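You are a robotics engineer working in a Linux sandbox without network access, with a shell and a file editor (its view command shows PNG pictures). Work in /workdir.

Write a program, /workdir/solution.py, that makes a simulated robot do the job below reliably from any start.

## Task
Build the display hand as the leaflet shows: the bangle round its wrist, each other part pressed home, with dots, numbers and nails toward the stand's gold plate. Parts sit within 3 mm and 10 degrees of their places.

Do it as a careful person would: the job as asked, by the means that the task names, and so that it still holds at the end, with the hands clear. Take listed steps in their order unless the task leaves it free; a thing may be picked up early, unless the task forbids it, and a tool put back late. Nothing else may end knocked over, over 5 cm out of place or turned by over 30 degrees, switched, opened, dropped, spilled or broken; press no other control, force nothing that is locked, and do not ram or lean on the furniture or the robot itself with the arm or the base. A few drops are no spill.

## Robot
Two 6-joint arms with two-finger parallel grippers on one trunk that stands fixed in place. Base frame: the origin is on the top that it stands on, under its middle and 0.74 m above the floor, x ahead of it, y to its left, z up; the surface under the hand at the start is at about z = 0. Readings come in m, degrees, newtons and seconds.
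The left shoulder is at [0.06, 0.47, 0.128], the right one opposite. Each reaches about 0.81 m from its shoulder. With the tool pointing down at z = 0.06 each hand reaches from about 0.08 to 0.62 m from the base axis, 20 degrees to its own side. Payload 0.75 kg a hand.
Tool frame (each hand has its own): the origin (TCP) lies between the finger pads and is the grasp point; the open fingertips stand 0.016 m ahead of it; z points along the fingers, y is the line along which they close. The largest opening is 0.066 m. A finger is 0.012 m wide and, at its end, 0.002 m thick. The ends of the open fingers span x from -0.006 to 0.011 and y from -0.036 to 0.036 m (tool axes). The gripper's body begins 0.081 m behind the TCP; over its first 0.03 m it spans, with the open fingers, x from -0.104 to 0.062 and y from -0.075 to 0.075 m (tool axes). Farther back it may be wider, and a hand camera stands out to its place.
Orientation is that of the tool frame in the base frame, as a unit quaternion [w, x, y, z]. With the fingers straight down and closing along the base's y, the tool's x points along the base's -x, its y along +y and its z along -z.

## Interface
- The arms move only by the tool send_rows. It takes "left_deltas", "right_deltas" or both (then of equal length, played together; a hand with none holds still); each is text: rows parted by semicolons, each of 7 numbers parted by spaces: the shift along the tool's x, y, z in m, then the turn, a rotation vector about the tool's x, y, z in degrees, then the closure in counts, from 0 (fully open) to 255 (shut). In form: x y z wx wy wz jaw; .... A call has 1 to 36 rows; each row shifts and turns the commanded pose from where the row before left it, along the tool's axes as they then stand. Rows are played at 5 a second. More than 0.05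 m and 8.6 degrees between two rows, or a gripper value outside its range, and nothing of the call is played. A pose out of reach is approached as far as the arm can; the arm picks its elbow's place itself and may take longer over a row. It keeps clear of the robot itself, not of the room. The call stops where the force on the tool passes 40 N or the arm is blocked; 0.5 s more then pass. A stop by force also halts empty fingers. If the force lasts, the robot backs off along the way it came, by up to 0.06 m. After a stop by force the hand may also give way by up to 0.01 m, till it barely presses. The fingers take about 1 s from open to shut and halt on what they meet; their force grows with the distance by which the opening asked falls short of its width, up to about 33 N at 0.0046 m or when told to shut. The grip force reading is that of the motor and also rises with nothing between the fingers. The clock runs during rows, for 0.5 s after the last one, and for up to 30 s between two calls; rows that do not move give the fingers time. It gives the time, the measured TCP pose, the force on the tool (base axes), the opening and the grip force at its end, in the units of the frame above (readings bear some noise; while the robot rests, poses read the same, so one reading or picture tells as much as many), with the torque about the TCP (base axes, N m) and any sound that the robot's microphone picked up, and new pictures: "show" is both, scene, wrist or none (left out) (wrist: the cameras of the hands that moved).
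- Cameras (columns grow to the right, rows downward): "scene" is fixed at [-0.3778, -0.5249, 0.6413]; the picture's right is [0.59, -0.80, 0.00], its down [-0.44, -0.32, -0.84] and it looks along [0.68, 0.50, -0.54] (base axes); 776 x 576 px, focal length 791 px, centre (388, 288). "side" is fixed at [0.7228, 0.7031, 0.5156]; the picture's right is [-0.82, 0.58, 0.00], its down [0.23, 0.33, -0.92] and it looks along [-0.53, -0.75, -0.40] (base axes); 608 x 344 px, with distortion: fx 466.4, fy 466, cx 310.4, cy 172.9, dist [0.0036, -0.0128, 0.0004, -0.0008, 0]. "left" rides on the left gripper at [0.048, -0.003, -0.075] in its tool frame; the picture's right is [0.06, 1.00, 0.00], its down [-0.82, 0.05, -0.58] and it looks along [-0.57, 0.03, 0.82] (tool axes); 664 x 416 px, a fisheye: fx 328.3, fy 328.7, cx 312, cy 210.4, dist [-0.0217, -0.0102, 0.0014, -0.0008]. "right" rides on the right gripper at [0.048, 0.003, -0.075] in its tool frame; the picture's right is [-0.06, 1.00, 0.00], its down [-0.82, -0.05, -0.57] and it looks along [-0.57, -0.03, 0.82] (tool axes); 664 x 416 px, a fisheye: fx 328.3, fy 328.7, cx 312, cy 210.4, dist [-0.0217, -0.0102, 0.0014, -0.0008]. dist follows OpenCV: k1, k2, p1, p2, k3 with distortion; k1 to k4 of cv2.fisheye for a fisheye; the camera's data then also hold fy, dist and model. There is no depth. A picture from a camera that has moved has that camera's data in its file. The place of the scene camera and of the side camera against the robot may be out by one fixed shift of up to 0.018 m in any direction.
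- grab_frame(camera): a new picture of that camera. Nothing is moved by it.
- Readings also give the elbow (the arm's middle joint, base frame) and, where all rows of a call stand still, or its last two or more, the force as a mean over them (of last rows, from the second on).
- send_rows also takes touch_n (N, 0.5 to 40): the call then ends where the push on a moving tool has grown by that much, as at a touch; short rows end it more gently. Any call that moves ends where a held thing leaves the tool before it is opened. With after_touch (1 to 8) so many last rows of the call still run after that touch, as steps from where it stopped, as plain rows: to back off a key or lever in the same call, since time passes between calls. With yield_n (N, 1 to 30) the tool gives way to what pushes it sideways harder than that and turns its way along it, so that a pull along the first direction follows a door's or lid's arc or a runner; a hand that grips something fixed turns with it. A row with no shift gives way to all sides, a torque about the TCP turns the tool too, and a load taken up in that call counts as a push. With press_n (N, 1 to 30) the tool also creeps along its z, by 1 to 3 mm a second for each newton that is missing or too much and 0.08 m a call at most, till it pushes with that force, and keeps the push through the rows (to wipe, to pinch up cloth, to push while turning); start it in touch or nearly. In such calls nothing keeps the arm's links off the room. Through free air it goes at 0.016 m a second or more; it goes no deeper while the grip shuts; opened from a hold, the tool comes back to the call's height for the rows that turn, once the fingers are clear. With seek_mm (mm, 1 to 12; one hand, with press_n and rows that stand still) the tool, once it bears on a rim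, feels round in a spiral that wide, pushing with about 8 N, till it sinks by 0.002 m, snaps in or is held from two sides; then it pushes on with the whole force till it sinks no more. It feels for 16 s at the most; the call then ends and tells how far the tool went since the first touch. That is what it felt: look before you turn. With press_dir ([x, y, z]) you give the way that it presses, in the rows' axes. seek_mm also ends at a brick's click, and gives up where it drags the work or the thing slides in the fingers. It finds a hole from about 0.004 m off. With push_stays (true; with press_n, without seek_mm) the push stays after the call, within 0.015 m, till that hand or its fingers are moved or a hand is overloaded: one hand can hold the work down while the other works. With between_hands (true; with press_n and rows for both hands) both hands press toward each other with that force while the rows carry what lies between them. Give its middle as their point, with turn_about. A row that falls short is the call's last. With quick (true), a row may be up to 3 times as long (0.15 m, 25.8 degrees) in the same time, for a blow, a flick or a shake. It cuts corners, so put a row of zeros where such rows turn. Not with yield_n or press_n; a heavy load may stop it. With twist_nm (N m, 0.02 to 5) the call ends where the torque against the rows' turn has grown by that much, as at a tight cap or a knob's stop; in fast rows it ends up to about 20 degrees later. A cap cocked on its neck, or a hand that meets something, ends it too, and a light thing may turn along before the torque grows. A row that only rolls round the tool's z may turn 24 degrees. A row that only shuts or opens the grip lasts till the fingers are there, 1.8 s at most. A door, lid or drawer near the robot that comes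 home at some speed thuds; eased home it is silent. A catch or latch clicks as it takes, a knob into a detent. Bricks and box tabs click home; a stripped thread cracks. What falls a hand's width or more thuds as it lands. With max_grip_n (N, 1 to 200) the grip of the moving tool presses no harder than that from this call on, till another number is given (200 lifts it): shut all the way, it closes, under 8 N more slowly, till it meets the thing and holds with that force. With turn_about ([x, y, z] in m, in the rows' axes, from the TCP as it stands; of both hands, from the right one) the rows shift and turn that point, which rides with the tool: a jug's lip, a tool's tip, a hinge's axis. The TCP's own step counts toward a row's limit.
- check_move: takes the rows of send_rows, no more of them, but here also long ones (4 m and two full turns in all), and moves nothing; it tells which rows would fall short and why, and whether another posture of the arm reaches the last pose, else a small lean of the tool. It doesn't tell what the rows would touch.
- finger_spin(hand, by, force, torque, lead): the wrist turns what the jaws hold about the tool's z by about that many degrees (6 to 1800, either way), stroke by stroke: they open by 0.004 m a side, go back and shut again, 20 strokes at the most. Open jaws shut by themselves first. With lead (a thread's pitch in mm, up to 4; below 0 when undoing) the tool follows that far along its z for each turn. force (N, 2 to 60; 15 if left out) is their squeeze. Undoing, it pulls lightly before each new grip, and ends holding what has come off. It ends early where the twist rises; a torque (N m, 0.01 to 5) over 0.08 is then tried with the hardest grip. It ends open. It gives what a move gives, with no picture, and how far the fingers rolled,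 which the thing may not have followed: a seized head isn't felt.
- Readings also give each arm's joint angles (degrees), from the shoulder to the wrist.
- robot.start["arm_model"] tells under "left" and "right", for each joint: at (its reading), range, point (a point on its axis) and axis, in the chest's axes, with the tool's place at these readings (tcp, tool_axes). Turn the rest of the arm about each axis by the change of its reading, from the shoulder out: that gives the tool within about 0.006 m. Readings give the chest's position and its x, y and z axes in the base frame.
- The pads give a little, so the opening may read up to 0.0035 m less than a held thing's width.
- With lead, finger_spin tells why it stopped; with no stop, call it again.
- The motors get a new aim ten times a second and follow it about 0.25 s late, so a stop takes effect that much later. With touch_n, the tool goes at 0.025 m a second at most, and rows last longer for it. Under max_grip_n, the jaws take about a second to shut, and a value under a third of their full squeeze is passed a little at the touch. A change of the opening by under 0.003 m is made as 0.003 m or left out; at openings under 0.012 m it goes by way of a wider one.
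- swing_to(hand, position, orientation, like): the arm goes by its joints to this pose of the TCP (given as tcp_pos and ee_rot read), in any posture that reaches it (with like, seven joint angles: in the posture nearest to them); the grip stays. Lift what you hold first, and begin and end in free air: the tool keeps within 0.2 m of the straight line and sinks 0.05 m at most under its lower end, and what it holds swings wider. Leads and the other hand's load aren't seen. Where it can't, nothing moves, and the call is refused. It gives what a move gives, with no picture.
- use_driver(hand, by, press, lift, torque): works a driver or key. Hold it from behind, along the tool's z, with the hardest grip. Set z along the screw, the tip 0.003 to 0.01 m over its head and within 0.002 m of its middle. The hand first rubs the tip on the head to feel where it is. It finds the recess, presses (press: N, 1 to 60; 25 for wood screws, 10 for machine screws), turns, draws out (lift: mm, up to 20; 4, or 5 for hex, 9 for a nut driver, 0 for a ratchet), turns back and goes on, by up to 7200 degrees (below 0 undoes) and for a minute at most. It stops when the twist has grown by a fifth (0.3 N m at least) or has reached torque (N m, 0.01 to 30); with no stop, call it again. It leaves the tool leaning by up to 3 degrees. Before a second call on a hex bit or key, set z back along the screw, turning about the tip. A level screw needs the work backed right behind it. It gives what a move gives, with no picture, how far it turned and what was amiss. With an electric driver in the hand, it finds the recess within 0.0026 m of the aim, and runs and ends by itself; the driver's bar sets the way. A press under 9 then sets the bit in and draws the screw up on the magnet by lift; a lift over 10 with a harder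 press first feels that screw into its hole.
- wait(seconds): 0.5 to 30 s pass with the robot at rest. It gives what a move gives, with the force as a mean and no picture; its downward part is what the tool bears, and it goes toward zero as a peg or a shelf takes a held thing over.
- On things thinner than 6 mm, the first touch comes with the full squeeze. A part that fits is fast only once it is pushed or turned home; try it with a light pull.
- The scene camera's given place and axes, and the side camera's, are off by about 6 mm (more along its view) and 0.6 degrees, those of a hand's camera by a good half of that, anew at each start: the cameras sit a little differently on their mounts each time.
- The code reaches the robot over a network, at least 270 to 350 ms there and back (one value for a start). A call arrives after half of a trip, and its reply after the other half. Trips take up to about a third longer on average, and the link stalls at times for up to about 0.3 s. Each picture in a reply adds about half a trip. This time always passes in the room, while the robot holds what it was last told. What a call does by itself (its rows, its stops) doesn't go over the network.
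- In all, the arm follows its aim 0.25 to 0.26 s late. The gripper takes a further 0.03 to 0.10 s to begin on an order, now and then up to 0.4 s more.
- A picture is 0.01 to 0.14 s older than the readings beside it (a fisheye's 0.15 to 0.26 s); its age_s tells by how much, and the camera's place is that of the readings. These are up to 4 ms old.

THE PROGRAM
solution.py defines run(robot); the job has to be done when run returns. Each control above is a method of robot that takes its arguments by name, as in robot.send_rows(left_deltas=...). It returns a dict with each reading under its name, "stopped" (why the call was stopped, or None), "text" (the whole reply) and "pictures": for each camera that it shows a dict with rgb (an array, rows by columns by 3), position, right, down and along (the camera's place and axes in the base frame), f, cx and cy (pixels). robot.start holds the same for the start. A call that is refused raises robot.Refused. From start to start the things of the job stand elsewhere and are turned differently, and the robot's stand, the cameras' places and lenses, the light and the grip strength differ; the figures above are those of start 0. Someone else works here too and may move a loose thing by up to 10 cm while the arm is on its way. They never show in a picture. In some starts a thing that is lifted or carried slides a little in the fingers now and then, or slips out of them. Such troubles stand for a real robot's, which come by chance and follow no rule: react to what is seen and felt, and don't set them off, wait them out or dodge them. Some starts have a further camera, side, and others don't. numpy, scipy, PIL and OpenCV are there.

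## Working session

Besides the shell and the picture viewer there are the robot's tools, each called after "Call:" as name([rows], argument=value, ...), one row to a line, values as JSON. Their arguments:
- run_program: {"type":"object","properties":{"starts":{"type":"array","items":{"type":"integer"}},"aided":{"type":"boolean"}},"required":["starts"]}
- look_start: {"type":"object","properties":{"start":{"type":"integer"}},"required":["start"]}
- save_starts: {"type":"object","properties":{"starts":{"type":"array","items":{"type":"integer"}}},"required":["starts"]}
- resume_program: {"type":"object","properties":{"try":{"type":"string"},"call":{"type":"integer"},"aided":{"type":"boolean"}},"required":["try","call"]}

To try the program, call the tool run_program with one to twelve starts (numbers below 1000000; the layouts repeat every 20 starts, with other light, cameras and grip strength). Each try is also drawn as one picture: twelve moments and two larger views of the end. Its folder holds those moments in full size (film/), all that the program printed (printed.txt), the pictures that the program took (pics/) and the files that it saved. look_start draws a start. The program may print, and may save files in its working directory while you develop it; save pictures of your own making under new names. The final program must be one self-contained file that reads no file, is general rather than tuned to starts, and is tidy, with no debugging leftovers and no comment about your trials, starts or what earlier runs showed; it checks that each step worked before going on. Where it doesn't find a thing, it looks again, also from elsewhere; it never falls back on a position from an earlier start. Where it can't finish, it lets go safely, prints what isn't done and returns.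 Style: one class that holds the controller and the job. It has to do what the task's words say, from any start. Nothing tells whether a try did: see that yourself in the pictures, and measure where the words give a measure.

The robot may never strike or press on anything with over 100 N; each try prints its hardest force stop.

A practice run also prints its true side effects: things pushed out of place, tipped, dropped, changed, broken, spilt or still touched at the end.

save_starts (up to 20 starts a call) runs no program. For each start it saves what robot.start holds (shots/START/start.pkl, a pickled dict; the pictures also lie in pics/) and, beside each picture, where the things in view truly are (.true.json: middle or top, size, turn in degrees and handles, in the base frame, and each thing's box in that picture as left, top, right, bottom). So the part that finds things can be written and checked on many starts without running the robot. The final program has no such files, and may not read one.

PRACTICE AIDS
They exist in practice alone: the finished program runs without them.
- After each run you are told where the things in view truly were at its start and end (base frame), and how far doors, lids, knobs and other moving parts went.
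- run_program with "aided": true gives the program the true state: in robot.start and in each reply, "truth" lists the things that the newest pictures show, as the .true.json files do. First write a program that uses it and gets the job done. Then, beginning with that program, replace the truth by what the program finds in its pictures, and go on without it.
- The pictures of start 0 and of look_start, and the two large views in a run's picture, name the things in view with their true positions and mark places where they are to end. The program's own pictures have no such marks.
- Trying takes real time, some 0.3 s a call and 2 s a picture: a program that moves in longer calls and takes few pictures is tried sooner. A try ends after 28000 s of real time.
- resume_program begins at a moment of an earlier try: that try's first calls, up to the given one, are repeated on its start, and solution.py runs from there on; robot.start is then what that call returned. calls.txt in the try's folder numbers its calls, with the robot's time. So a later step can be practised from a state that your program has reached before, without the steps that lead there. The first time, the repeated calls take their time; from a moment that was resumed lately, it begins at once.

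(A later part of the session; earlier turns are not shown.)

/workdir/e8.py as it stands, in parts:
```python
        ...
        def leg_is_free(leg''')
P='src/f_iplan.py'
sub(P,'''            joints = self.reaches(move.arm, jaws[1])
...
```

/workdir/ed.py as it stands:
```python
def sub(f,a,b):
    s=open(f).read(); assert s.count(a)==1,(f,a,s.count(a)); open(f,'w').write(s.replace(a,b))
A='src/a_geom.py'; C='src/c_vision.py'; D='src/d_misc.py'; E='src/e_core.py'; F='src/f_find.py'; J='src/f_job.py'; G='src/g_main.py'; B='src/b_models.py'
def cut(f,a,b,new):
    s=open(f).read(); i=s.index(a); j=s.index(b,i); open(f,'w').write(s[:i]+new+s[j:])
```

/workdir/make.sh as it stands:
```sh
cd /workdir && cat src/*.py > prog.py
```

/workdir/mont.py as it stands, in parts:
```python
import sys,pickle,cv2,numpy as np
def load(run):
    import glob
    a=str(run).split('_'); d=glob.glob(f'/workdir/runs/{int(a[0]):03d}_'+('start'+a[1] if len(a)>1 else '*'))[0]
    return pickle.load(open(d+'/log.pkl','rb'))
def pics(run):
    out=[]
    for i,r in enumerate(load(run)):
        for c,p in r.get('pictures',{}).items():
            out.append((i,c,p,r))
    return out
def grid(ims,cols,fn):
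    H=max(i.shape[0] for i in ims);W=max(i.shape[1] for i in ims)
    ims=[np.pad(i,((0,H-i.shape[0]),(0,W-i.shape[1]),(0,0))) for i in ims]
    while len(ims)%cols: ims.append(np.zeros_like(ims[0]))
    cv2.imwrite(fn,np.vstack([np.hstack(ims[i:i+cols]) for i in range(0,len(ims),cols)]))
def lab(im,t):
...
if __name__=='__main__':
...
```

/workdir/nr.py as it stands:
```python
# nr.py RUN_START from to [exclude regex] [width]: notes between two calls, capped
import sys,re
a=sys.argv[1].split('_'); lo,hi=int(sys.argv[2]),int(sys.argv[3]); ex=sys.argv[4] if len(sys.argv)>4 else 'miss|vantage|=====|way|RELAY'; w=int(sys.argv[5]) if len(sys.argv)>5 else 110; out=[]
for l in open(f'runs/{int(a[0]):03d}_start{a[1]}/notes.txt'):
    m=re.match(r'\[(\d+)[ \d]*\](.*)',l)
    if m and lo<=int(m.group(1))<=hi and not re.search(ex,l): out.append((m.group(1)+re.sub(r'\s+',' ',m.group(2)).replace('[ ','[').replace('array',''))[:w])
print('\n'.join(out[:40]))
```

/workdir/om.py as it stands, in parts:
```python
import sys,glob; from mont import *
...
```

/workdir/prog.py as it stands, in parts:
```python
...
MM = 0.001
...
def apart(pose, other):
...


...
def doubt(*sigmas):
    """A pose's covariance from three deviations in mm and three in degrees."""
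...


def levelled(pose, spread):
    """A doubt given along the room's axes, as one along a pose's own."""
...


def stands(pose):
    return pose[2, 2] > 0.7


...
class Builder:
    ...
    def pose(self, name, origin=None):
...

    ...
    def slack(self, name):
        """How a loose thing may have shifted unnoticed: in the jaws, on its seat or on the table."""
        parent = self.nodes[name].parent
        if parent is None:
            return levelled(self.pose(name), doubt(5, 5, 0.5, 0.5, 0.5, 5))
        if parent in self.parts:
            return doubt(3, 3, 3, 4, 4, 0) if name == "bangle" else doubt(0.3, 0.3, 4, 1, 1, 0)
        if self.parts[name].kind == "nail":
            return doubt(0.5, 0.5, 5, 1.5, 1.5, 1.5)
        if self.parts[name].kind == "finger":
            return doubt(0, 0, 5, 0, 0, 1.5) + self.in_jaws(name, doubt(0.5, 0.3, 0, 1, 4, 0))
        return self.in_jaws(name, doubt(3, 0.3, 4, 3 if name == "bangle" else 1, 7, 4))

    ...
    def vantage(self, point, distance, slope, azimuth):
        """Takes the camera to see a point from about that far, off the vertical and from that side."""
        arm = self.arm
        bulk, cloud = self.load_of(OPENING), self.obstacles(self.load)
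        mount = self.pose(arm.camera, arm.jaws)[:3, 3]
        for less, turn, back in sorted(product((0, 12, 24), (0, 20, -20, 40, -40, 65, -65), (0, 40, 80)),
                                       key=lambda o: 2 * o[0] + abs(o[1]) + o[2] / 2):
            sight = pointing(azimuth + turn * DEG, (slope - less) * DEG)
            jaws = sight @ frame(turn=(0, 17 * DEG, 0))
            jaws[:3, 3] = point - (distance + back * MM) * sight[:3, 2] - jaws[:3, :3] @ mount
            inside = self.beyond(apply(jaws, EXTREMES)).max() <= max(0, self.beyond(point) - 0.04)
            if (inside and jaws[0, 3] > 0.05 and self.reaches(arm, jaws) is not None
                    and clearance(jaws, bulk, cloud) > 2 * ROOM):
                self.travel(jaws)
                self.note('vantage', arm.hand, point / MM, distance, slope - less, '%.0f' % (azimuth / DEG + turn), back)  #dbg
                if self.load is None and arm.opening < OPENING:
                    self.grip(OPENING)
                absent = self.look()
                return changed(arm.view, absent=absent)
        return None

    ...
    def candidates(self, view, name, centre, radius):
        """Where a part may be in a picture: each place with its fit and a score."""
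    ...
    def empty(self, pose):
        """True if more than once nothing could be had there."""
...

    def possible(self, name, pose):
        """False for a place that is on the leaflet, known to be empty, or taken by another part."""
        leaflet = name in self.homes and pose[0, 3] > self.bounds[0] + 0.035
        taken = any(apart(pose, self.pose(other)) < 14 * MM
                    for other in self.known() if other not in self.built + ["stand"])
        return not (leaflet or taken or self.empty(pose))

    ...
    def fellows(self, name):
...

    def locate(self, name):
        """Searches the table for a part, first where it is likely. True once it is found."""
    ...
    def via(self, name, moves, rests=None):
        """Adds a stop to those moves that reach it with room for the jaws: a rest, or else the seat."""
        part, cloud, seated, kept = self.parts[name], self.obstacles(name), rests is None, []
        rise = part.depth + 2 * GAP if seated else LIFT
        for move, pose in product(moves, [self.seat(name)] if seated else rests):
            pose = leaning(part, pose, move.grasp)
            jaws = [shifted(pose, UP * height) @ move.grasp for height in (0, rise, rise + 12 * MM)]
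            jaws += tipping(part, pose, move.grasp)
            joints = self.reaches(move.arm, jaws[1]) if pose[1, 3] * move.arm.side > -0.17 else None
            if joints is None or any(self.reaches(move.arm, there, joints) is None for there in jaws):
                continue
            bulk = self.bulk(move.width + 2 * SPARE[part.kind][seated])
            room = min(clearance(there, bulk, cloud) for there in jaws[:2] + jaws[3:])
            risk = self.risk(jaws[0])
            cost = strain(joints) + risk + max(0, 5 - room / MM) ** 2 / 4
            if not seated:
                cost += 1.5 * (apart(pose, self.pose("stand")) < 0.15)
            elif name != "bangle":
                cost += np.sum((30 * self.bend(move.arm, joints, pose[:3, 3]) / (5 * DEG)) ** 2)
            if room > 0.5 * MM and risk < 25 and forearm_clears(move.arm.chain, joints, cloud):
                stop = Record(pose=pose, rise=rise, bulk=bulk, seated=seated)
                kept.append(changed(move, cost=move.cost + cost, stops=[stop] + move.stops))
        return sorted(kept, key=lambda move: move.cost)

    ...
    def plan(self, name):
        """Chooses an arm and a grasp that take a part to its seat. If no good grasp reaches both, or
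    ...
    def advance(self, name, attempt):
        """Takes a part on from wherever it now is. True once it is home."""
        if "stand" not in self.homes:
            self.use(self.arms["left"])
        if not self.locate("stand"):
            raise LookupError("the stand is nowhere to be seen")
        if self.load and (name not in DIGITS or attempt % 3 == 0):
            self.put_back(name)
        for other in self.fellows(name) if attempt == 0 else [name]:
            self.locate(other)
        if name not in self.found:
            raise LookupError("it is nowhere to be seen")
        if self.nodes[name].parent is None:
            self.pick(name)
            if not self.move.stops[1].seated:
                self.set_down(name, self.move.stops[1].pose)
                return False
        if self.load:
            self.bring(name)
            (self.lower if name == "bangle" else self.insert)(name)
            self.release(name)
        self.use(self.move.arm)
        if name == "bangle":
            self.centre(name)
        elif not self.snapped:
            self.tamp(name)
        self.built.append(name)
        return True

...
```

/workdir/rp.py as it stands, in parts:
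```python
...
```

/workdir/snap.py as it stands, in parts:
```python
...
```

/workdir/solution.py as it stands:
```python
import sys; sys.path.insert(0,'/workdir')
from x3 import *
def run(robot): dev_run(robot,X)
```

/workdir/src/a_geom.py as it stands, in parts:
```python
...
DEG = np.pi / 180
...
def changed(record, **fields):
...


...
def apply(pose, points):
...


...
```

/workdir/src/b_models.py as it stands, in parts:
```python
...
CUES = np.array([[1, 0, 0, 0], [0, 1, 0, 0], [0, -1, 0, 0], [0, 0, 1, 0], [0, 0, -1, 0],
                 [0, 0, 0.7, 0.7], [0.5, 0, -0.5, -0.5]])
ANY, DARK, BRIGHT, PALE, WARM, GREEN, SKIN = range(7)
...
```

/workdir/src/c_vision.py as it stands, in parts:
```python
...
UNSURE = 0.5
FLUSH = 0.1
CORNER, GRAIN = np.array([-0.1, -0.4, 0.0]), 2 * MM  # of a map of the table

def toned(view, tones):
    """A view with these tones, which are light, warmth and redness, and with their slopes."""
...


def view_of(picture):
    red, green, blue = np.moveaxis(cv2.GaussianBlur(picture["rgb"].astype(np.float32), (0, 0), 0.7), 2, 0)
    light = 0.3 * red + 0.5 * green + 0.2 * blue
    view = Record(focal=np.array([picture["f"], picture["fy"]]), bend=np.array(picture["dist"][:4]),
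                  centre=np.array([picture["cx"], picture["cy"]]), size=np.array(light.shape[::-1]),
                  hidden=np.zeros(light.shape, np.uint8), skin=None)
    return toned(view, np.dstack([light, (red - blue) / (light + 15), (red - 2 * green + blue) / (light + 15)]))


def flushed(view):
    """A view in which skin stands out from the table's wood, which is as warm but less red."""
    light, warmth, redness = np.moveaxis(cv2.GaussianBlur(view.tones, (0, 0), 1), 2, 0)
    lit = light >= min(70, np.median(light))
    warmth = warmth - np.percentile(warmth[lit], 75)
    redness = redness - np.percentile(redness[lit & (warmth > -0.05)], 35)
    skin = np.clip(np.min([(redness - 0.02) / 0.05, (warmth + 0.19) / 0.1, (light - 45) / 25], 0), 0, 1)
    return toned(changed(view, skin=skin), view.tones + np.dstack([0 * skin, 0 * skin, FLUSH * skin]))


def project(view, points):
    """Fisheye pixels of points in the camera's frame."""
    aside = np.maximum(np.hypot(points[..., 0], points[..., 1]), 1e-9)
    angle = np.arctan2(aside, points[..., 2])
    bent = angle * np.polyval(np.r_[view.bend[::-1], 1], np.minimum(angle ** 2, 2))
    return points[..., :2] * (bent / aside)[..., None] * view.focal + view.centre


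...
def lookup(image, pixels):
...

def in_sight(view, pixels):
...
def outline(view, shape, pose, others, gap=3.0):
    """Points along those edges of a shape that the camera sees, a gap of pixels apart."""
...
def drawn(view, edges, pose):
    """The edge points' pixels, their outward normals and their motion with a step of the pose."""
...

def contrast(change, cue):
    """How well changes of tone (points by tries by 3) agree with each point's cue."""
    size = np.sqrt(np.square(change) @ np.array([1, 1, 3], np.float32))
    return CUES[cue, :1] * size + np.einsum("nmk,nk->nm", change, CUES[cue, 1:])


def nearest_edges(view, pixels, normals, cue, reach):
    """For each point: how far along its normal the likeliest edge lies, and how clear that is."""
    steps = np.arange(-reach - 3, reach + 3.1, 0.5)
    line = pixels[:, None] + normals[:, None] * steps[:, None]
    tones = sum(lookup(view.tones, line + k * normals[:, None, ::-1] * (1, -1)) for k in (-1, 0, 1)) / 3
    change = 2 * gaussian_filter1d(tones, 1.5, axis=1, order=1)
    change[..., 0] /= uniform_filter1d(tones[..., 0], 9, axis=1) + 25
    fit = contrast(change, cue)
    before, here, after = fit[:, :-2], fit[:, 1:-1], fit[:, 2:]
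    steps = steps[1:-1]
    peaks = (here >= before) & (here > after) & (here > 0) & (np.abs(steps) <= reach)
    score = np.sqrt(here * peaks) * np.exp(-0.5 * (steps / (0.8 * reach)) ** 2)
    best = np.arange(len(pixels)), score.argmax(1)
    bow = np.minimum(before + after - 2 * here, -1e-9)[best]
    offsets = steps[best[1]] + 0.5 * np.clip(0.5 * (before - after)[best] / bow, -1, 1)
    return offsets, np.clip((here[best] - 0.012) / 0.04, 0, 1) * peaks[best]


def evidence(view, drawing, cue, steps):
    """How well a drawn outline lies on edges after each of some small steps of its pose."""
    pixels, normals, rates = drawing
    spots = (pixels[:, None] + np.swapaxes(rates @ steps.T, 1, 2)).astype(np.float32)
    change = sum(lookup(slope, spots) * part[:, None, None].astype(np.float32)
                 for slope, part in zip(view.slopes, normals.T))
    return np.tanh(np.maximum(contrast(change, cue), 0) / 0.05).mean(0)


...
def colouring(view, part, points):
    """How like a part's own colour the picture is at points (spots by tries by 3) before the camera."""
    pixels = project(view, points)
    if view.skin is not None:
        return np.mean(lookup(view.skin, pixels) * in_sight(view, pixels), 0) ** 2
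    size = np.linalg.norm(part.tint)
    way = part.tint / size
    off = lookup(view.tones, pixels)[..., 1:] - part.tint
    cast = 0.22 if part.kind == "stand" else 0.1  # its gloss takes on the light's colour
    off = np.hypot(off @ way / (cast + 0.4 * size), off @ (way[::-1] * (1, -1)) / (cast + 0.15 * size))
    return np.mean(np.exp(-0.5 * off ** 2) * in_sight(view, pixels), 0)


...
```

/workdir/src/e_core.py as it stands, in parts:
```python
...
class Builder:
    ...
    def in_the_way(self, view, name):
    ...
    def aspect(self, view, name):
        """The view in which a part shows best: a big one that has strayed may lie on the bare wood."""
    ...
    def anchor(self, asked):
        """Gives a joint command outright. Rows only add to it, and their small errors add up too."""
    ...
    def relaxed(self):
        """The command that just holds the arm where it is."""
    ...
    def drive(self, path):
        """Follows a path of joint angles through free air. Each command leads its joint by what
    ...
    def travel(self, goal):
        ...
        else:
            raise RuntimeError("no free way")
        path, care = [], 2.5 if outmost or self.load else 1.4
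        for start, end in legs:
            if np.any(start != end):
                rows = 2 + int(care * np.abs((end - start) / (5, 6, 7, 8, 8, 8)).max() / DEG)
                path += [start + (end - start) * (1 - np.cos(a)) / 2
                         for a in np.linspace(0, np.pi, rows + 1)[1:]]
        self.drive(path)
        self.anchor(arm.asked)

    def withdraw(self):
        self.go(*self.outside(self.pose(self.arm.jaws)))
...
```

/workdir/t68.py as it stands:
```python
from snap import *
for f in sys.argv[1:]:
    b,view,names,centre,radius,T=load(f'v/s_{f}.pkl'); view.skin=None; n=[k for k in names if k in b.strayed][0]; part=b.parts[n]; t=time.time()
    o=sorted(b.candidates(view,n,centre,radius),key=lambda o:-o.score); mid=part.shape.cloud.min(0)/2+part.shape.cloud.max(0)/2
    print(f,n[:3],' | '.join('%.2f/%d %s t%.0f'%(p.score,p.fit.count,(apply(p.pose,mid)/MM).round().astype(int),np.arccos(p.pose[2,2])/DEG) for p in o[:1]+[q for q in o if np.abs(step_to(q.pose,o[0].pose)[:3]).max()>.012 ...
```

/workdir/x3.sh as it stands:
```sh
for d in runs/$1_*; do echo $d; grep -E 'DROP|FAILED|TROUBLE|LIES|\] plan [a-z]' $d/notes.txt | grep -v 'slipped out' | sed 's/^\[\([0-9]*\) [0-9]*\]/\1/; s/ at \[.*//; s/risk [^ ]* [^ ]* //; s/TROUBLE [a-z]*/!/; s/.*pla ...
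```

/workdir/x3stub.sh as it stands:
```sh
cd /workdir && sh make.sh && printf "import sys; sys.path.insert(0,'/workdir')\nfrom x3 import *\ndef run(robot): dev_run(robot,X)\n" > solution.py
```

```bash
cd /workdir && cat > t70.py <<'E'
from snap import *
from mont import lab,grid
ims=[]
for a in sys.argv[1:]:
    f,c=a.split(':'); c=np.array([float(x) for x in c.split(',')])*MM
    b,view,names,centre,radius,T=load(f'v/s_{f}.pkl'); view.skin=None; n=[k for k in names if k in b.strayed][0]; sh=b.parts[n].shape; mid=sh.cloud.min(0)/2+sh.cloud.max(0)/2
    os_=b.candidates(view,n,c,.04); o=max([o for o in os_ if np.linalg.norm(apply(o.pose,mid)-c)<6*MM],key=lambda o:o.score,default=None)
    if o is None: continue
    k=4; im=cv2.resize(view.rgb.astype(np.uint8)[:,:,::-1],None,fx=k,fy=k,interpolation=cv2.INTER_CUBIC); v=b.aspect(view,n)
    e=outline(v,sh,o.fit.pose,b.in_the_way(v,n)); px,nr,_=drawn(v,e,o.fit.pose); off,cl=nearest_edges(v,px,nr,e.cue,2)
    for u,q in zip(px,np.minimum(2*cl,1)*np.exp(-.5*off**2)): cv2.circle(im,tuple(((u+.5)*k).astype(int)),2,(255*q,0,255*(1-q)),-1)
    c=(project(view,apply(o.fit.pose,mid))*k).astype(int); im=cv2.copyMakeBorder(im,210,210,210,210,0)[c[1]:c[1]+420,c[0]:c[0]+420]; ims.append(lab(im,'%s %.2f %.2f'%(f,o.fit.quality,o.score)))
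grid(ims,3,'v/m.png')
E
python3 t70.py 28_705_52:419,6,20 28_705_55:419,6,20 28_710_137:263,-104,21 28_710_115:254,-109,21 18_317_43:288,169,33 27_605_63:247,36,56
```

```text
(no output)
```

View /workdir/v/m.png

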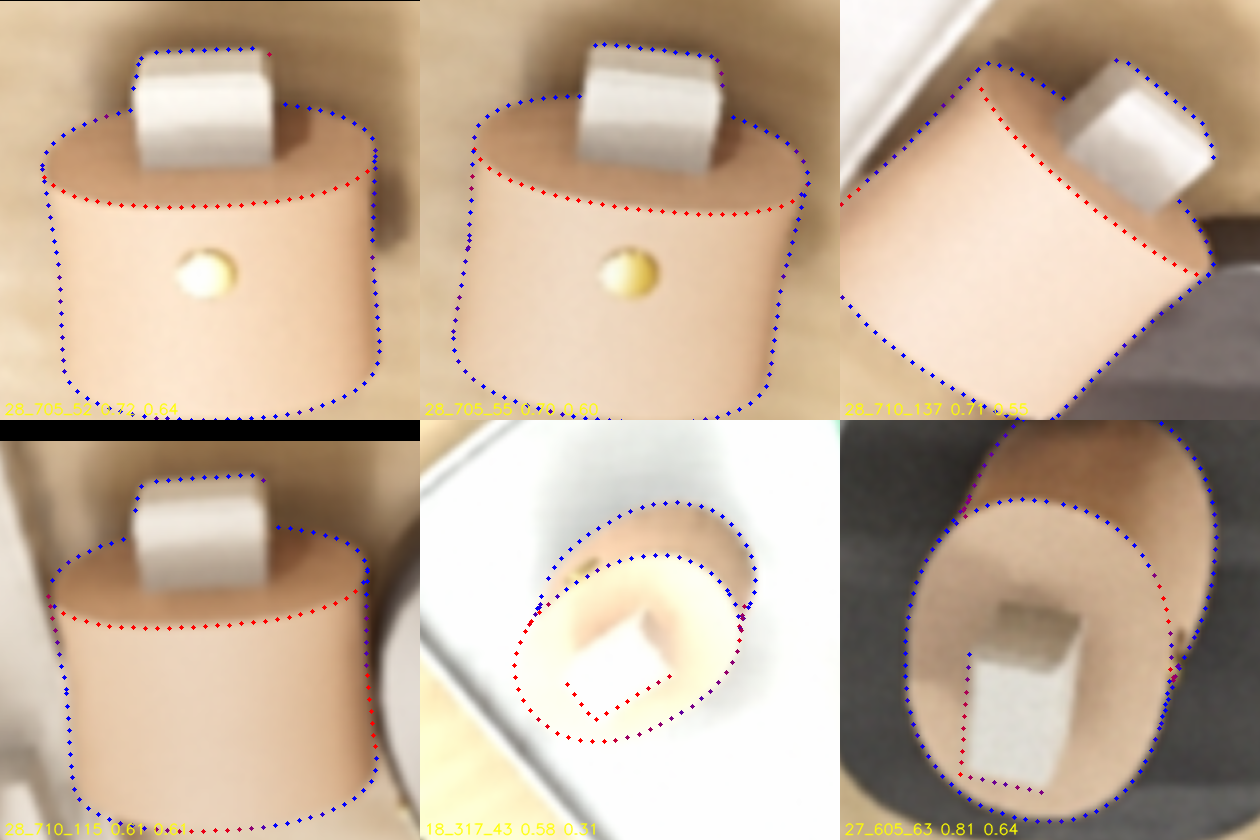

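```bash
cd /workdir && python3 - <<'E'
from ed import *
cut(C,'def flushed','def project','''def flushed(view):
    """A view for fallen parts. Their tops may be in shade, and their skin has to stand out from the
    table's wood, which is as warm but less red. Where the light glares, there is no telling."""
    light, warmth, redness = np.moveaxis(cv2.GaussianBlur(view.tones, (0, 0), 1), 2, 0)
    lit = light >= min(70, np.median(light))
    warmth = warmth - np.percentile(warmth[lit], 75)
    redness = redness - np.percentile(redness[lit & (warmth > -0.05)], 35)
    skin = np.clip(np.min([(redness - 0.02) / 0.05, (warmth + 0.19) / 0.1, (light - 45) / 25], 0), 0, 1)
    view = changed(view, skin=np.maximum(skin, light > 232), cues=CUES.copy())
    view.cues[BRIGHT] = CUES[ANY]
    return toned(view, view.tones + np.dstack([0 * skin, 0 * skin, 0.1 * skin]))


''')
sub(C,'FLUSH = 0.1\n','')
sub(C,'skin=None)','skin=None, cues=CUES)')
sub(C,'''def contrast(change, cue):''','''def contrast(change, cues):''')
sub(C,'CUES[cue, :1] * size + np.einsum("nmk,nk->nm", change, CUES[cue, 1:])','cues[:, :1] * size + np.einsum("nmk,nk->nm", change, cues[:, 1:])')
sub(C,'fit = contrast(change, cue)','fit = contrast(change, view.cues[cue])')
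sub(C,'np.maximum(contrast(change, cue), 0)','np.maximum(contrast(change, view.cues[cue]), 0)')
sub(C,'return np.mean(lookup(view.skin, pixels) * in_sight(view, pixels), 0) ** 2','return np.clip(2 * np.mean(lookup(view.skin, pixels) * in_sight(view, pixels), 0) - 0.6, 0, 1)')
E
sh make.sh; sed -i 's/view.skin=None;/view.skin=None; view.cues=CUES;/' t68.py t70.py
python3 t68.py 27_605_{44,47,50,53,56,59,63,66} 18_317_{40,43,46} 18_318_{147,156} 28_718_{140,143,146,149,153} > v/a.txt 2>&1 & python3 t68.py 28_705_{49,52,55,58,61,65} 28_710_{112,115,131,134,137,145,78,81} 28_712_{72,75,78} > v/b.txt 2>&1; wait; cat v/a.txt v/b.txt | cut -c4-
```

```text
605_44 wri 0.76/137 [244  37  62] t24 | 0.51/92 [248  23  45] t14 17s
605_47 wri 0.75/125 [248  36  66] t19 | 0.50/50 [ 380 -195   23] t93 17s
605_50 wri 0.86/140 [246  34  55] t22 | 0.52/101 [261  35  34] t112 14s
605_53 wri 0.83/127 [245  33  56] t23 | 0.58/108 [241  31  35] t100 16s
605_56 wri 0.90/155 [246  35  55] t22 | 0.62/99 [262  24  38] t103 15s
605_59 wri 0.78/135 [247  33  55] t23 | 0.49/109 [240  38  36] t95 14s
605_63 wri 0.84/157 [247  36  56] t22 | 0.49/108 [237  24  47] t105 14s
605_66 wri 0.93/86 [247  34  52] t21 | 0.70/54 [253  24  35] t131 17s
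317_40 wri 0.77/101 [288 169  33] t1 | 0.59/65 [289 270  21] t107 12s
317_43 wri 0.56/55 [480 398  23] t101 | 0.55/153 [283 176  34] t16 11s
317_46 wri 0.78/64 [287 169  33] t1 | 0.73/74 [268 270  35] t20 8s
318_147 pal 0.85/125 [259 194  23] t91 13s
318_156 pal 0.83/81 [259 195  25] t92 17s
718_140 wri 0.56/72 [ 336 -198   22] t89 16s
718_143 wri 0.56/56 [ 220 -327   20] t93 | 0.46/85 [ 341 -317   39] t4 4s
718_146 wri 0.49/82 [ 351 -314   18] t96 4s
718_149 wri  5s
718_153 wri  4s
705_49 wri 0.87/78 [418   6  20] t93 | 0.61/68 [434   9  24] t88 16s
705_52 wri 0.93/128 [419   5  20] t93 | 0.65/43 [597 -81  46] t12 5s
705_55 wri 0.92/130 [418   5  21] t93 | 0.59/100 [435   7  21] t94 4s
705_58 wri 0.93/117 [419   6  19] t92 | 0.51/105 [433  13  28] t80 5s
705_61 wri 0.94/98 [419   6  20] t93 | 0.66/110 [435   9  20] t87 5s
705_65 wri 0.14/100 [ 1 26 34] t9 15s
710_112 wri 0.85/74 [ 254 -105   25] t95 | 0.64/67 [ 270 -101   30] t84 17s
710_115 wri 0.81/123 [ 255 -109   21] t93 | 0.55/102 [ 268 -108   27] t83 13s
710_131 wri 0.89/82 [ 261 -105   24] t93 | 0.71/74 [ 274 -109   32] t83 16s
710_134 wri 0.82/129 [ 262 -103   21] t93 | 0.59/71 [ 331 -207   26] t89 13s
710_137 wri 0.91/120 [ 263 -104   21] t93 | 0.66/96 [ 278 -107   22] t92 12s
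710_145 wri 0.89/86 [ 263 -104   22] t93 | 0.73/78 [ 277 -109   35] t80 18s
710_78 wri 0.90/109 [267   5  50] t1 | 0.52/80 [264  10  42] t77 18s
710_81 wri 0.96/134 [267   4  48] t1 17s
712_72 wri 0.89/87 [263 143  23] t92 | 0.63/77 [278 149  27] t87 17s
712_75 wri 0.93/129 [264 143  21] t93 | 0.65/102 [278 148  24] t87 10s
712_78 wri 0.91/122 [264 141  23] t92 | 0.67/99 [280 146  23] t89 10s
```

```bash
cd /workdir && python3 nr.py 28_718 54 82 'xx' 150;  python3 nr.py 28_710 224 237 'xx' 150;  python3 nr.py 28_710 460 465 'xx' 150; python3 om.py 28_712:329,332 28_718:324,327 box=170,0,470,230
```

```text
54 look sta 0.97/186/16.6 wri 0.60/66/1.3 ban 0.89/33/0.6 pal 0.87/102/0.6
54 LIES wrist [352 70 21] t92
54 plan RELAY [6.5 6.1 6.5 6.3]
54 plan wrist cost 3.85 risk 0.0 0.0 right TO [120. -105.3 4.4] up 0.98 at [0. 10.8 30.6] z [-0. -0.8 -0.6] y [-1. 0. 0.] q [61.8 25.2 103.8 34.2 76.9
57 look sta 0.97/101/5.4 wri 0.56/213/0.4 ban 0.56/13/0.7 pal 0.92/97/0.4
59 miss right jaws [3.8 -0.8 1. ] [0.3 -0.1 -0.2]
60 miss right jaws [1.4 -0.6 2.6] [0.5 0.5 -0. ]
61 miss right jaws [0.2 0.8 3.3] [0.8 0.6 0.2]
62 miss right jaws [0.1 0.6 3.4] [0.9 0.7 0.3]
63 miss right jaws [1.4 1. 4. ] [1.1 0.4 0.3]
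64 miss right jaws [-0.1 0.2 2.7] [0.9 0.5 0.6]
65 miss right jaws [-0.3 -0.7 0.7] [1. 0.6 0.5]
67 at [-7.5 -2.2 -4.4 1.3 0.1 -0.4] q [53.5 35.9 82.6 38.3 35.3 -65.9]
67 TROUBLE wrist the jaws do not get to it
67 ===== wrist 2
69 LIES wrist [354 72 21] t93
69 plan RELAY [6.7 6.8 7.3 6.7]
69 plan wrist cost 4.43 risk 0.0 0.0 right TO [150. -103.9 4.4] up 0.98 at [0. 8.8 33.4] z [-0. -0.8 -0.6] y [1. -0. 0.] q [58.6 28. 99.2 34.1 82.2 -1
73 look sta 0.91/99/0.8 wri 0.69/179/0.5
75 miss right jaws [0.8 0.4 2.6] [-0. 0.3 -0.2]
76 miss right jaws [1.2 1.6 3.2] [0.4 -0.1 -0.3]
77 miss right jaws [0.4 1.4 2.7] [0.3 -0.2 -0.2]
78 miss right jaws [-1.4 -1.9 -0.6] [-0.4 0.3 0.3]
79 miss right jaws [1.6 0.1 1.1] [0.4 -0.2 -0.2]
80 miss right jaws [-0.3 0.8 0.8] [0.4 -0.3 0.1]
224 look sta 0.92/138/0.1 wri 0.57/90/2.2 ban 0.83/63/0.3 pal 0.89/62/0.2
224 scores [] []
224 LIES wrist [253 -102 19] t84
224 plan RELAY [7.7 6.6 6.6 6.5]
224 plan wrist cost 5.68 risk 0.0 0.0 right TO [180. -99. 4.4] up 0.98 at [0. 8.8 33.4] z [-0. -0.8 -0.6] y [1. -0. 0.] q [88.2 34.7 87.5 -34.9 92.7 1
227 look sta 0.94/178/0.7 wri 0.59/169/1.3
229 miss right jaws [2.2 -2.4 -3.8] [0.3 0.4 -0.1]
230 miss right jaws [1.7 -2.1 -3.3] [0.5 0.7 -0.1]
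231 miss right jaws [1.8 -2. -2.7] [0.2 0.3 0. ]
232 miss right jaws [1.5 -1.7 -2. ] [0.6 0.7 0. ]
233 miss right jaws [2.1 -1.7 -2.8] [-0.1 0.1 -0.4]
234 miss right jaws [1.5 -1.4 -2.3] [0.3 0.5 -0.3]
235 miss right jaws [0.3 0.8 -2.3] [0.9 0.7 -0.1]
236 at [5.6 1.5 -8.7 0.4 -1.1 0.6] q [51.5 37.4 75.5 14.5 91.7 48.7]
236 TROUBLE wrist the jaws do not get to it
236 ===== wrist 7
460 scores [] []
460 LIES wrist [248 -116 28] t85
460 plan RELAY [12.1 10.7 10.8 10.6]
460 plan wrist cost 9.87 risk 6.0 0.0 right TO [180. -98.9 4.4] up 0.98 at [0. 7.9 34.2] z [-0. -0.8 -0.6] y [1. -0. 0.] q [86.4 31.4 90.4 -31.9 87.7 
463 look sta 0.71/145/0.7 wri 0.63/186/14.1
464 ! stopped in row 7 (right hand): the force on the tool passed its limit at 46 N (the reading None F [1.2 1.7 -0.1] w 66.0
464 TROUBLE wrist the hand met something
464 ===== wrist 11
```

View /workdir/v/m.png

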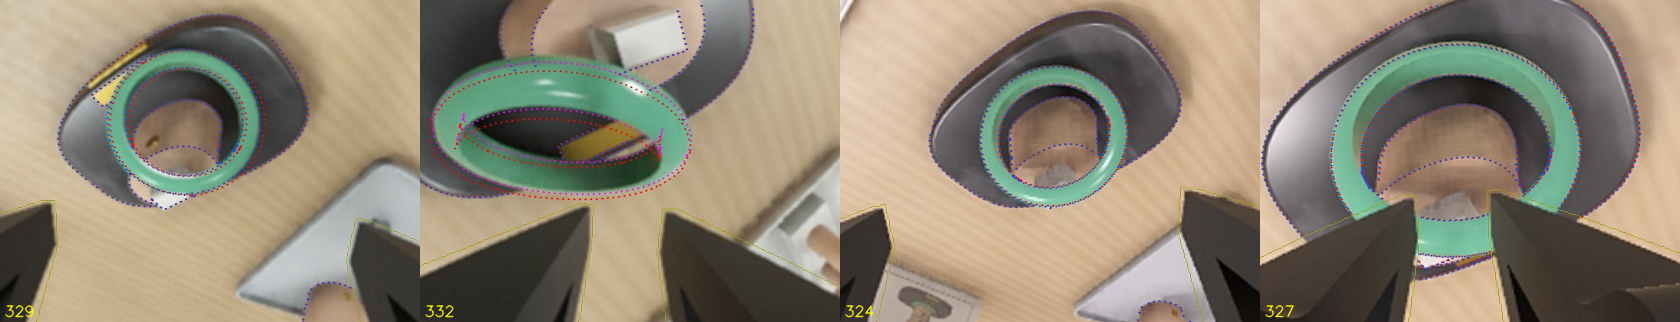

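```bash
cd /workdir && python3 - <<'E'
from ed import *
P='src/f_iplan.py'
sub(A,'''def stands(pose):
    return pose[2, 2] > 0.7''','''def stands(pose):
    """True for a part that is upright or leans on something, False for one that lies."""
    return pose[2, 2] > 0.4''')
sub(P,'''                cost += 1.5 * (apart(pose, self.pose("stand")) < 0.15)
''','''                cost += 1.5 * (apart(pose, self.pose("stand")) < 0.15)
                cost += 30 * (name == "bangle") * max(abs(jaws[0][2, 1]) - 0.35, 0)
''')
sub(E,'''            return levelled(self.pose(name), doubt(5, 5, 0.5, 0.5, 0.5, 5))''','''            tipped = 3 if name in self.strayed and name != "stand" else 0.5
            return levelled(self.pose(name), doubt(5, 5, tipped, tipped, tipped, 5))''')
sub(F,'jaws[0, 3] > 0.05','jaws[0, 3] > 0.04 + 0.15 * abs(jaws[1, 3])')
sub(F,'''        leaflet = name in self.homes and pose[0, 3] > self.bounds[0] + 0.035
''','''        afar = name in self.homes and not 0 < pose[0, 3] < self.bounds[0] + 0.035
''')
sub(F,'return not (leaflet or','return not (afar or')
sub(F,'"""False for a place that is on the leaflet, known to be empty, or taken by another part."""','"""False for a place behind the robot or on the leaflet, taken by another part, or found empty."""')
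sub(G,'''        for other in self.fellows(name) if attempt == 0 else [name]:
            self.locate(other)
        if name not in self.found:
            raise LookupError("it is nowhere to be seen")
        if self.nodes[name].parent is None:
''','''        if not self.locate(name):
            raise LookupError("it is nowhere to be seen")
        if self.nodes[name].parent is None:
            for other in self.parts:
                near = self.parts[other].side * (self.pose(name) - self.pose("stand"))[1, 3] > 0
                if near and (other not in self.homes or attempt == 0):
                    self.locate(other)
''')
E
sh make.sh; grep -n 'stands(' prog.py | cut -c1-130; cat > t63.py <<'E'
from snap import *
for f in sys.argv[2:]:
    s,=load(f'v/{f}.pkl'); 
    try: m=s.plan(sys.argv[1]); j=m.stops[0].pose@m.grasp; print('   y',j[:3,1]*100,'z',j[:3,2]*100,'at',j[:3,3]/MM)
    except RuntimeError as e: print(e)
E
python3 t63.py bangle p_28_712_329 p_28_718_324 p_28_712_299
```

```text
112:def stands(pose):
450:    if not stands(pose):
465:    if grasp[2, 2] < -0.73 or not stands(pose):
1447:            roll = doubt(0, 0, 0, 0, 0, 25 * (part.kind == "nail" and not stands(pose)))
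1504:                 and self.nodes[name].parent is None and stands(self.pose(name))]
1529:        if self.parts[names[0]].mark is None or not stands(self.pose(names[0])):
1702:        move = self.cheapest(name, self.via(name, seating, turns)) if stands(here) else None
1708:        if not move and not stands(here):
1734:        if np.abs(step_to(self.pose(jaws), goal)[:3]).max() > (3 if stands(self.pose(name)) else 5.5) * MM:
plan bangle cost 2.66 risk 0.0 0.0 left  at [ 0.6 38.3 20.1] z [ 0.1 -0.3 -0.9] y [ 0.   0.9 -0.3] q [ 56.1  15.3 110.6  17.7  37.5  27. ]
   y [ 92.6 -29.3  23.7] z [ 35.5  47.2 -80.7] at [242.7   8.   81.5]
plan bangle cost 3.00 risk 0.0 0.0 right  at [ 0.7 38.3 20.1] z [-0.2 -0.3 -0.9] y [-0.  -0.9  0.3] q [ 73.4  15.1 111.8 -17.9  33.3  95.5]
   y [ 40.1 -88.8 -22.4] z [ 45.9  40.6 -79. ] at [178.  -16.7  78.7]
plan bangle cost 2.18 risk 0.0 0.0 left  at [ 0.6 38.3 20.1] z [ 0.1 -0.3 -0.9] y [ 0.   0.9 -0.3] q [ 56.   15.4 110.5  17.5  37.6  27.1]
   y [ 87.1  46.3 -16.3] z [  0.8 -34.5 -93.9] at [181.1 100.8  37.9]
```

```bash
cd /workdir && python3 - <<'E'
from ed import *
sub(E,'''        self.drive(path)
        self.anchor(arm.asked)
''','''        self.drive(path)
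        arrived = np.abs(arm.asked - arm.joints).max() < 6 * DEG
        self.anchor(arm.asked if arrived else self.relaxed())
''')
E
sh x3stub.sh
```

```text
(no output)
```

Call:
run_program(starts=[705,710,712,718])

```text
start 705: the program ran to its end; ended at 1584 s after 607 calls; force stops 0; side effects: none; picture: runs/029_start705/film.png
truly, at the start (base frame, m): hand stand middle [0.255, -0.001, 0.017], turned 79.0 degrees; jade bangle middle [0.265, 0.304, 0.01], turned -86.0 degrees; wrist piece middle [0.272, 0.205, 0.032], turned -86.0 degrees; palm piece middle [0.373, 0.264, 0.046], turned -86.0 degrees; thumb piece middle [0.356, -0.291, 0.031], turned -95.0 degrees; index finger piece middle [0.366, -0.181, 0.038], turned -95.0 degrees; middle finger piece middle [0.353, -0.328, 0.044], turned -95.0 degrees; ring finger piece middle [0.363, -0.217, 0.041], turned -95.0 degrees; little finger piece middle [0.36, -0.254, 0.033], turned -95.0 degrees; red nail tip middle [0.272, -0.21, 0.021], turned -95.0 degrees; pink nail tip middle [0.263, -0.321, 0.021], turned -95.0 degrees; gold nail tip middle [0.275, -0.173, 0.021], turned -95.0 degrees; purple nail tip middle [0.269, -0.247, 0.021], turned -95.0 degrees; teal nail tip middle [0.266, -0.284, 0.021], turned -95.0 degrees; white finger tray middle [0.31, -0.25, 0.009], turned -95.0 degrees; grey hand part tray middle [0.313, 0.26, 0.006], turned -86.0 degrees
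truly, at the end (base frame, m): hand stand middle [0.255, -0.001, 0.017], turned 79.0 degrees; jade bangle middle [0.255, -0.002, 0.024], turned -72.0 degrees; wrist piece middle [0.254, -0.001, 0.046], turned 79.0 degrees; palm piece middle [0.251, -0.012, 0.1], turned 79.0 degrees; thumb piece middle [0.356, -0.291, 0.031], turned -95.0 degrees; index finger piece middle [0.366, -0.181, 0.038], turned -95.0 degrees; middle finger piece middle [0.353, -0.328, 0.044], turned -95.0 degrees; ring finger piece middle [0.363, -0.217, 0.041], turned -95.0 degrees; little finger piece middle [0.36, -0.254, 0.033], turned -95.0 degrees; red nail tip middle [0.272, -0.21, 0.021], turned -95.0 degrees; pink nail tip middle [0.263, -0.321, 0.021], turned -95.0 degrees; gold nail tip middle [0.275, -0.173, 0.021], turned -95.0 degrees; purple nail tip middle [0.269, -0.247, 0.021], turned -95.0 degrees; teal nail tip middle [0.266, -0.284, 0.021], turned -95.0 degrees; grey hand part tray middle [0.313, 0.26, 0.006], turned -86.0 degrees; white finger tray middle [0.31, -0.25, 0.009], turned -95.0 degrees

start 710: the program ran to its end; ended at 1408 s after 573 calls; force stops 0; side effects: none; picture: runs/029_start710/film.png
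truly, at the start (base frame, m): hand stand middle [0.299, -0.009, 0.017], turned 26.0 degrees; jade bangle middle [0.233, 0.296, 0.01], turned -90.0 degrees; wrist piece middle [0.233, 0.196, 0.032], turned -90.0 degrees; palm piece middle [0.338, 0.248, 0.046], turned -90.0 degrees; thumb piece middle [0.323, -0.267, 0.031], turned -84.0 degrees; index finger piece middle [0.311, -0.157, 0.038], turned -84.0 degrees; middle finger piece middle [0.327, -0.304, 0.044], turned -84.0 degrees; ring finger piece middle [0.315, -0.194, 0.041], turned -84.0 degrees; little finger piece middle [0.319, -0.23, 0.033], turned -84.0 degrees; red nail tip middle [0.225, -0.204, 0.021], turned -84.0 degrees; pink nail tip middle [0.237, -0.314, 0.021], turned -84.0 degrees; gold nail tip middle [0.221, -0.167, 0.021], turned -84.0 degrees; purple nail tip middle [0.229, -0.24, 0.021], turned -84.0 degrees; teal nail tip middle [0.233, -0.277, 0.021], turned -84.0 degrees; white finger tray middle [0.269, -0.236, 0.009], turned -84.0 degrees; display hand leaflet middle [0.539, -0.158, 0.133], turned -93.0 degrees
truly, at the end (base frame, m): hand stand middle [0.299, -0.009, 0.017], turned 26.0 degrees; jade bangle middle [0.299, -0.009, 0.024], turned -138.0 degrees; wrist piece middle [0.299, -0.008, 0.046], turned 27.0 degrees; palm piece middle [0.289, -0.013, 0.1], turned 26.0 degrees; thumb piece middle [0.323, -0.267, 0.031], turned -84.0 degrees; index finger piece middle [0.311, -0.157, 0.038], turned -84.0 degrees; middle finger piece middle [0.327, -0.304, 0.044], turned -84.0 degrees; ring finger piece middle [0.315, -0.194, 0.041], turned -84.0 degrees; little finger piece middle [0.319, -0.23, 0.033], turned -84.0 degrees; red nail tip middle [0.225, -0.204, 0.021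], turned -84.0 degrees; pink nail tip middle [0.237, -0.314, 0.021], turned -84.0 degrees; gold nail tip middle [0.221, -0.167, 0.021], turned -84.0 degrees; purple nail tip middle [0.229, -0.24, 0.021], turned -84.0 degrees; teal nail tip middle [0.233, -0.277, 0.021], turned -84.0 degrees; grey hand part tray middle [0.278, 0.248, 0.006], turned -90.0 degrees; white finger tray middle [0.269, -0.236, 0.009], turned -84.0 degrees

start 712: the program ran to its end; ended at 1748 s after 722 calls; force stops 0; side effects: none; picture: runs/029_start712/film.png
truly, at the start (base frame, m): hand stand middle [0.263, 0.051, 0.017], turned -16.0 degrees; jade bangle middle [0.224, 0.336, 0.01], turned -80.0 degrees; wrist piece middle [0.242, 0.237, 0.032], turned -80.0 degrees; palm piece middle [0.336, 0.307, 0.046], turned -80.0 degrees; thumb piece middle [0.329, -0.243, 0.031], turned -85.0 degrees; index finger piece middle [0.32, -0.132, 0.038], turned -85.0 degrees; middle finger piece middle [0.333, -0.28, 0.044], turned -85.0 degrees; ring finger piece middle [0.323, -0.169, 0.041], turned -85.0 degrees; little finger piece middle [0.326, -0.206, 0.033], turned -85.0 degrees; red nail tip middle [0.233, -0.177, 0.021], turned -85.0 degrees; pink nail tip middle [0.242, -0.288, 0.021], turned -85.0 degrees; gold nail tip middle [0.229, -0.14, 0.021], turned -85.0 degrees; purple nail tip middle [0.236, -0.214, 0.021], turned -85.0 degrees; teal nail tip middle [0.239, -0.251, 0.021], turned -85.0 degrees; display hand leaflet middle [0.525, -0.175, 0.133], turned -92.0 degrees; white finger tray middle [0.276, -0.21, 0.009], turned -85.0 degrees
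truly, at the end (base frame, m): hand stand middle [0.263, 0.051, 0.017], turned -16.0 degrees; jade bangle middle [0.263, 0.05, 0.024], turned 136.0 degrees; wrist piece middle [0.263, 0.052, 0.046], turned -16.0 degrees; palm piece middle [0.252, 0.055, 0.1], turned -16.0 degrees; thumb piece middle [0.329, -0.243, 0.031], turned -85.0 degrees; index finger piece middle [0.32, -0.132, 0.038], turned -85.0 degrees; middle finger piece middle [0.333, -0.28, 0.044], turned -85.0 degrees; ring finger piece middle [0.323, -0.169, 0.041], turned -85.0 degrees; little finger piece middle [0.326, -0.206, 0.033], turned -85.0 degrees; red nail tip middle [0.233, -0.177, 0.021], turned -85.0 degrees; pink nail tip middle [0.242, -0.288, 0.021], turned -85.0 degrees; gold nail tip middle [0.229, -0.14, 0.021], turned -85.0 degrees; purple nail tip middle [0.236, -0.214, 0.021], turned -85.0 degrees; teal nail tip middle [0.239, -0.251, 0.021], turned -85.0 degrees; grey hand part tray middle [0.278, 0.297, 0.006], turned -80.0 degrees; white finger tray middle [0.276, -0.21, 0.009], turned -85.0 degrees

start 718: the program ran to its end; ended at 1327 s after 341 calls; force stops 0; side effects: none; picture: runs/029_start718/film.png
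truly, at the start (base frame, m): hand stand middle [0.224, -0.014, 0.017], turned 172.0 degrees; jade bangle middle [0.21, 0.291, 0.01], turned -78.0 degrees; wrist piece middle [0.23, 0.193, 0.032], turned -78.0 degrees; palm piece middle [0.323, 0.265, 0.046], turned -78.0 degrees; thumb piece middle [0.33, -0.292, 0.031], turned -87.0 degrees; index finger piece middle [0.324, -0.181, 0.038], turned -87.0 degrees; middle finger piece middle [0.332, -0.329, 0.044], turned -87.0 degrees; ring finger piece middle [0.326, -0.218, 0.041], turned -87.0 degrees; little finger piece middle [0.328, -0.255, 0.033], turned -87.0 degrees; red nail tip middle [0.236, -0.223, 0.021], turned -87.0 degrees; pink nail tip middle [0.242, -0.334, 0.021], turned -87.0 degrees; gold nail tip middle [0.234, -0.186, 0.021], turned -87.0 degrees; purple nail tip middle [0.238, -0.26, 0.021], turned -87.0 degrees; teal nail tip middle [0.24, -0.297, 0.021], turned -87.0 degrees; display hand leaflet middle [0.538, -0.114, 0.133], turned -88.0 degrees; white finger tray middle [0.278, -0.258, 0.009], turned -87.0 degrees
truly, at the end (base frame, m): hand stand middle [0.224, -0.014, 0.017], turned 172.0 degrees; jade bangle middle [0.21, 0.291, 0.01], turned -78.0 degrees; wrist piece middle [0.408, -0.024, 0.026], turned -4.0 degrees; palm piece middle [0.323, 0.265, 0.046], turned -78.0 degrees; thumb piece middle [0.33, -0.292, 0.031], turned -87.0 degrees; index finger piece middle [0.324, -0.181, 0.038], turned -87.0 degrees; middle finger piece middle [0.332, -0.329, 0.044], turned -87.0 degrees; ring finger piece middle [0.326, -0.218, 0.041], turned -87.0 degrees; little finger piece middle [0.328, -0.255, 0.033], turned -87.0 degrees; red nail tip middle [0.236, -0.223, 0.021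], turned -87.0 degrees; pink nail tip middle [0.242, -0.334, 0.021], turned -87.0 degrees; gold nail tip middle [0.234, -0.186, 0.021], turned -87.0 degrees; purple nail tip middle [0.238, -0.26, 0.021], turned -87.0 degrees; teal nail tip middle [0.24, -0.297, 0.021], turned -87.0 degrees; grey hand part tray middle [0.264, 0.253, 0.006], turned -78.0 degrees; white finger tray middle [0.278, -0.258, 0.009], turned -87.0 degrees
```

```bash
cd /workdir && sh x3.sh 029
```

```text
runs/029_start705
22 [272 202 4] t0;c1.15 ;34 DROP wrist 0.78;56 [438 37 21] t93;c2.53 TO 0.98;95 [393 87 0] t1;c1.13 ;107 DROP wrist 0.63;137 [428 -76 21] t93;c3.45 right TO 0.00;178 [119 -89 21] t91;c2.45 right TO 0.98;222 [392 -92 0] t1;c1.25 right ;233 DROP wrist 0.85;250 [354 -17 20] t91;c4.02 right TO 0.98;294 [387 -87 0] t1;c0.70 right ;335 [266 305 4] t0;c3.40 ;340 [266 305 4] t0;c2.47 ;352 DROP bangle 0.66;368 [345 85 0] t0;c6.68 ;379 DROP bangle 0.84;395 [258 32 47] t50;c2.60 ;433 [375 253 4] t0;c1.06 ;445 DROP palm 0.95;462 [403 -71 21] t97;c8.33 right TO -0.10;468 [403 -71 21] t97;c7.26 right TO -0.10;515 [129 102 22] t97;c12.56 TO 0.50;561 [245 291 4] t0;c0.73 ;
runs/029_start710
22 [233 191 4] t0;c0.95 ;34 DROP wrist 0.69;50 [272 65 21] t93;c4.17 TO 0.00;104 [ 132 -104 21] t92;c2.70 right TO 0.98;143 [152 -97 0] t1;c1.18 right ;156 DROP wrist 0.63;172 [213 100 22] t93;c3.96 right TO 0.98;212 [150 -97 0] t1;c1.18 right ;223 DROP wrist 0.88;240 [301 74 21] t91;c5.35 TO 0.00;245 [301 74 21] t92;c4.04 TO 0.00;285 [119 78 21] t93;c2.39 TO 0.98;323 [119 -54 1] t1;c0.95 ;367 [238 294 4] t0;c2.23 ;378 DROP bangle 0.71;395 [335 66 12] t19;c2.39 ;408 DROP bangle 0.96;424 [389 24 11] t18;c2.40 ;464 [343 234 4] t0;c2.38 ;477 DROP palm 0.61;493 [355 168 4] t0;c2.35 ;
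runs/029_start712
22 [239 235 4] t0;c0.68 ;34 DROP wrist 0.74;50 [252 117 21] t93;c4.43 TO 0.00;92 [121 139 22] t93;c2.44 TO 0.98;146 [117 -40 1] t0;c1.40 right ;157 DROP wrist 0.65;177 [111 9 1] t1;c1.60 right ;205 [100 35 1] t0;c1.62 right ;218 DROP wrist 0.71;234 [ 90 105 22] t93;c2.43 right TO 0.98;270 [ 79 133 22] t94;c2.41 TO 0.98;310 [118 140 1] t0;c0.67 ;354 [221 336 4] t0;c3.15 ;367 DROP bangle 0.85;385 [181 104 12] t19;c2.21 ;398 DROP bangle 0.84;414 [225 43 51] t26;c2.12 ;417 ! the bangle is not where it was;430 [225 43 50] t25;c2.21 ;433 ! the bangle is not where it was;446 [225 43 50] t26;c2.48 ;508 [334 294 4] t0;c0.73 ;519 DROP palm 0.67;535 [304 260 26] t88;c7.97 TO -0.10;579 [221 333 24] t97;c8.82 TO 0.50;625 [238 359 4] t0;c1.23 ;
runs/029_start718
22 [232 193 4] t0;c1.00 ;33 DROP wrist 0.92;84 [436 -26 29] t94;c4.08 right TO 0.98;87 ! the wrist is not where it was;104 [435 -18 20] t94;c4.73 right TO 0.98;107 ! the wrist is not where it was;124 [397 -23 26] t85;c9.55 right TO 0.00;128 ! the wrist is not where it was;145 [397 -21 23] t84;c10.30 right TO 0.00;148 ! the wrist is not where it was;181 [397 -18 29] t93;c11.19 right TO 0.00;184 ! the wrist is not where it was;202 [399 -18 26] t87;c11.86 right TO 0.00;206 ! the wrist is not where it was;223 [436 -19 21] t93;c7.17 right TO 0.98;226 ! the wrist is not where it was;243 [396 -21 31] t93;c13.82 right TO 0.00;246 ! the wrist is not where it was;264 [396 -22 32] t94;c16.93 right TO 0.00;267 ! the wrist is not where it was;300 [396 -21 30] t93;c17.28 right TO 0.00;303 ! the wrist is not where it was;335 [400 -17 26] t87;c18.17 right TO 0.00;339 ! the wrist is not where it was;339 FAILED wrist;
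```

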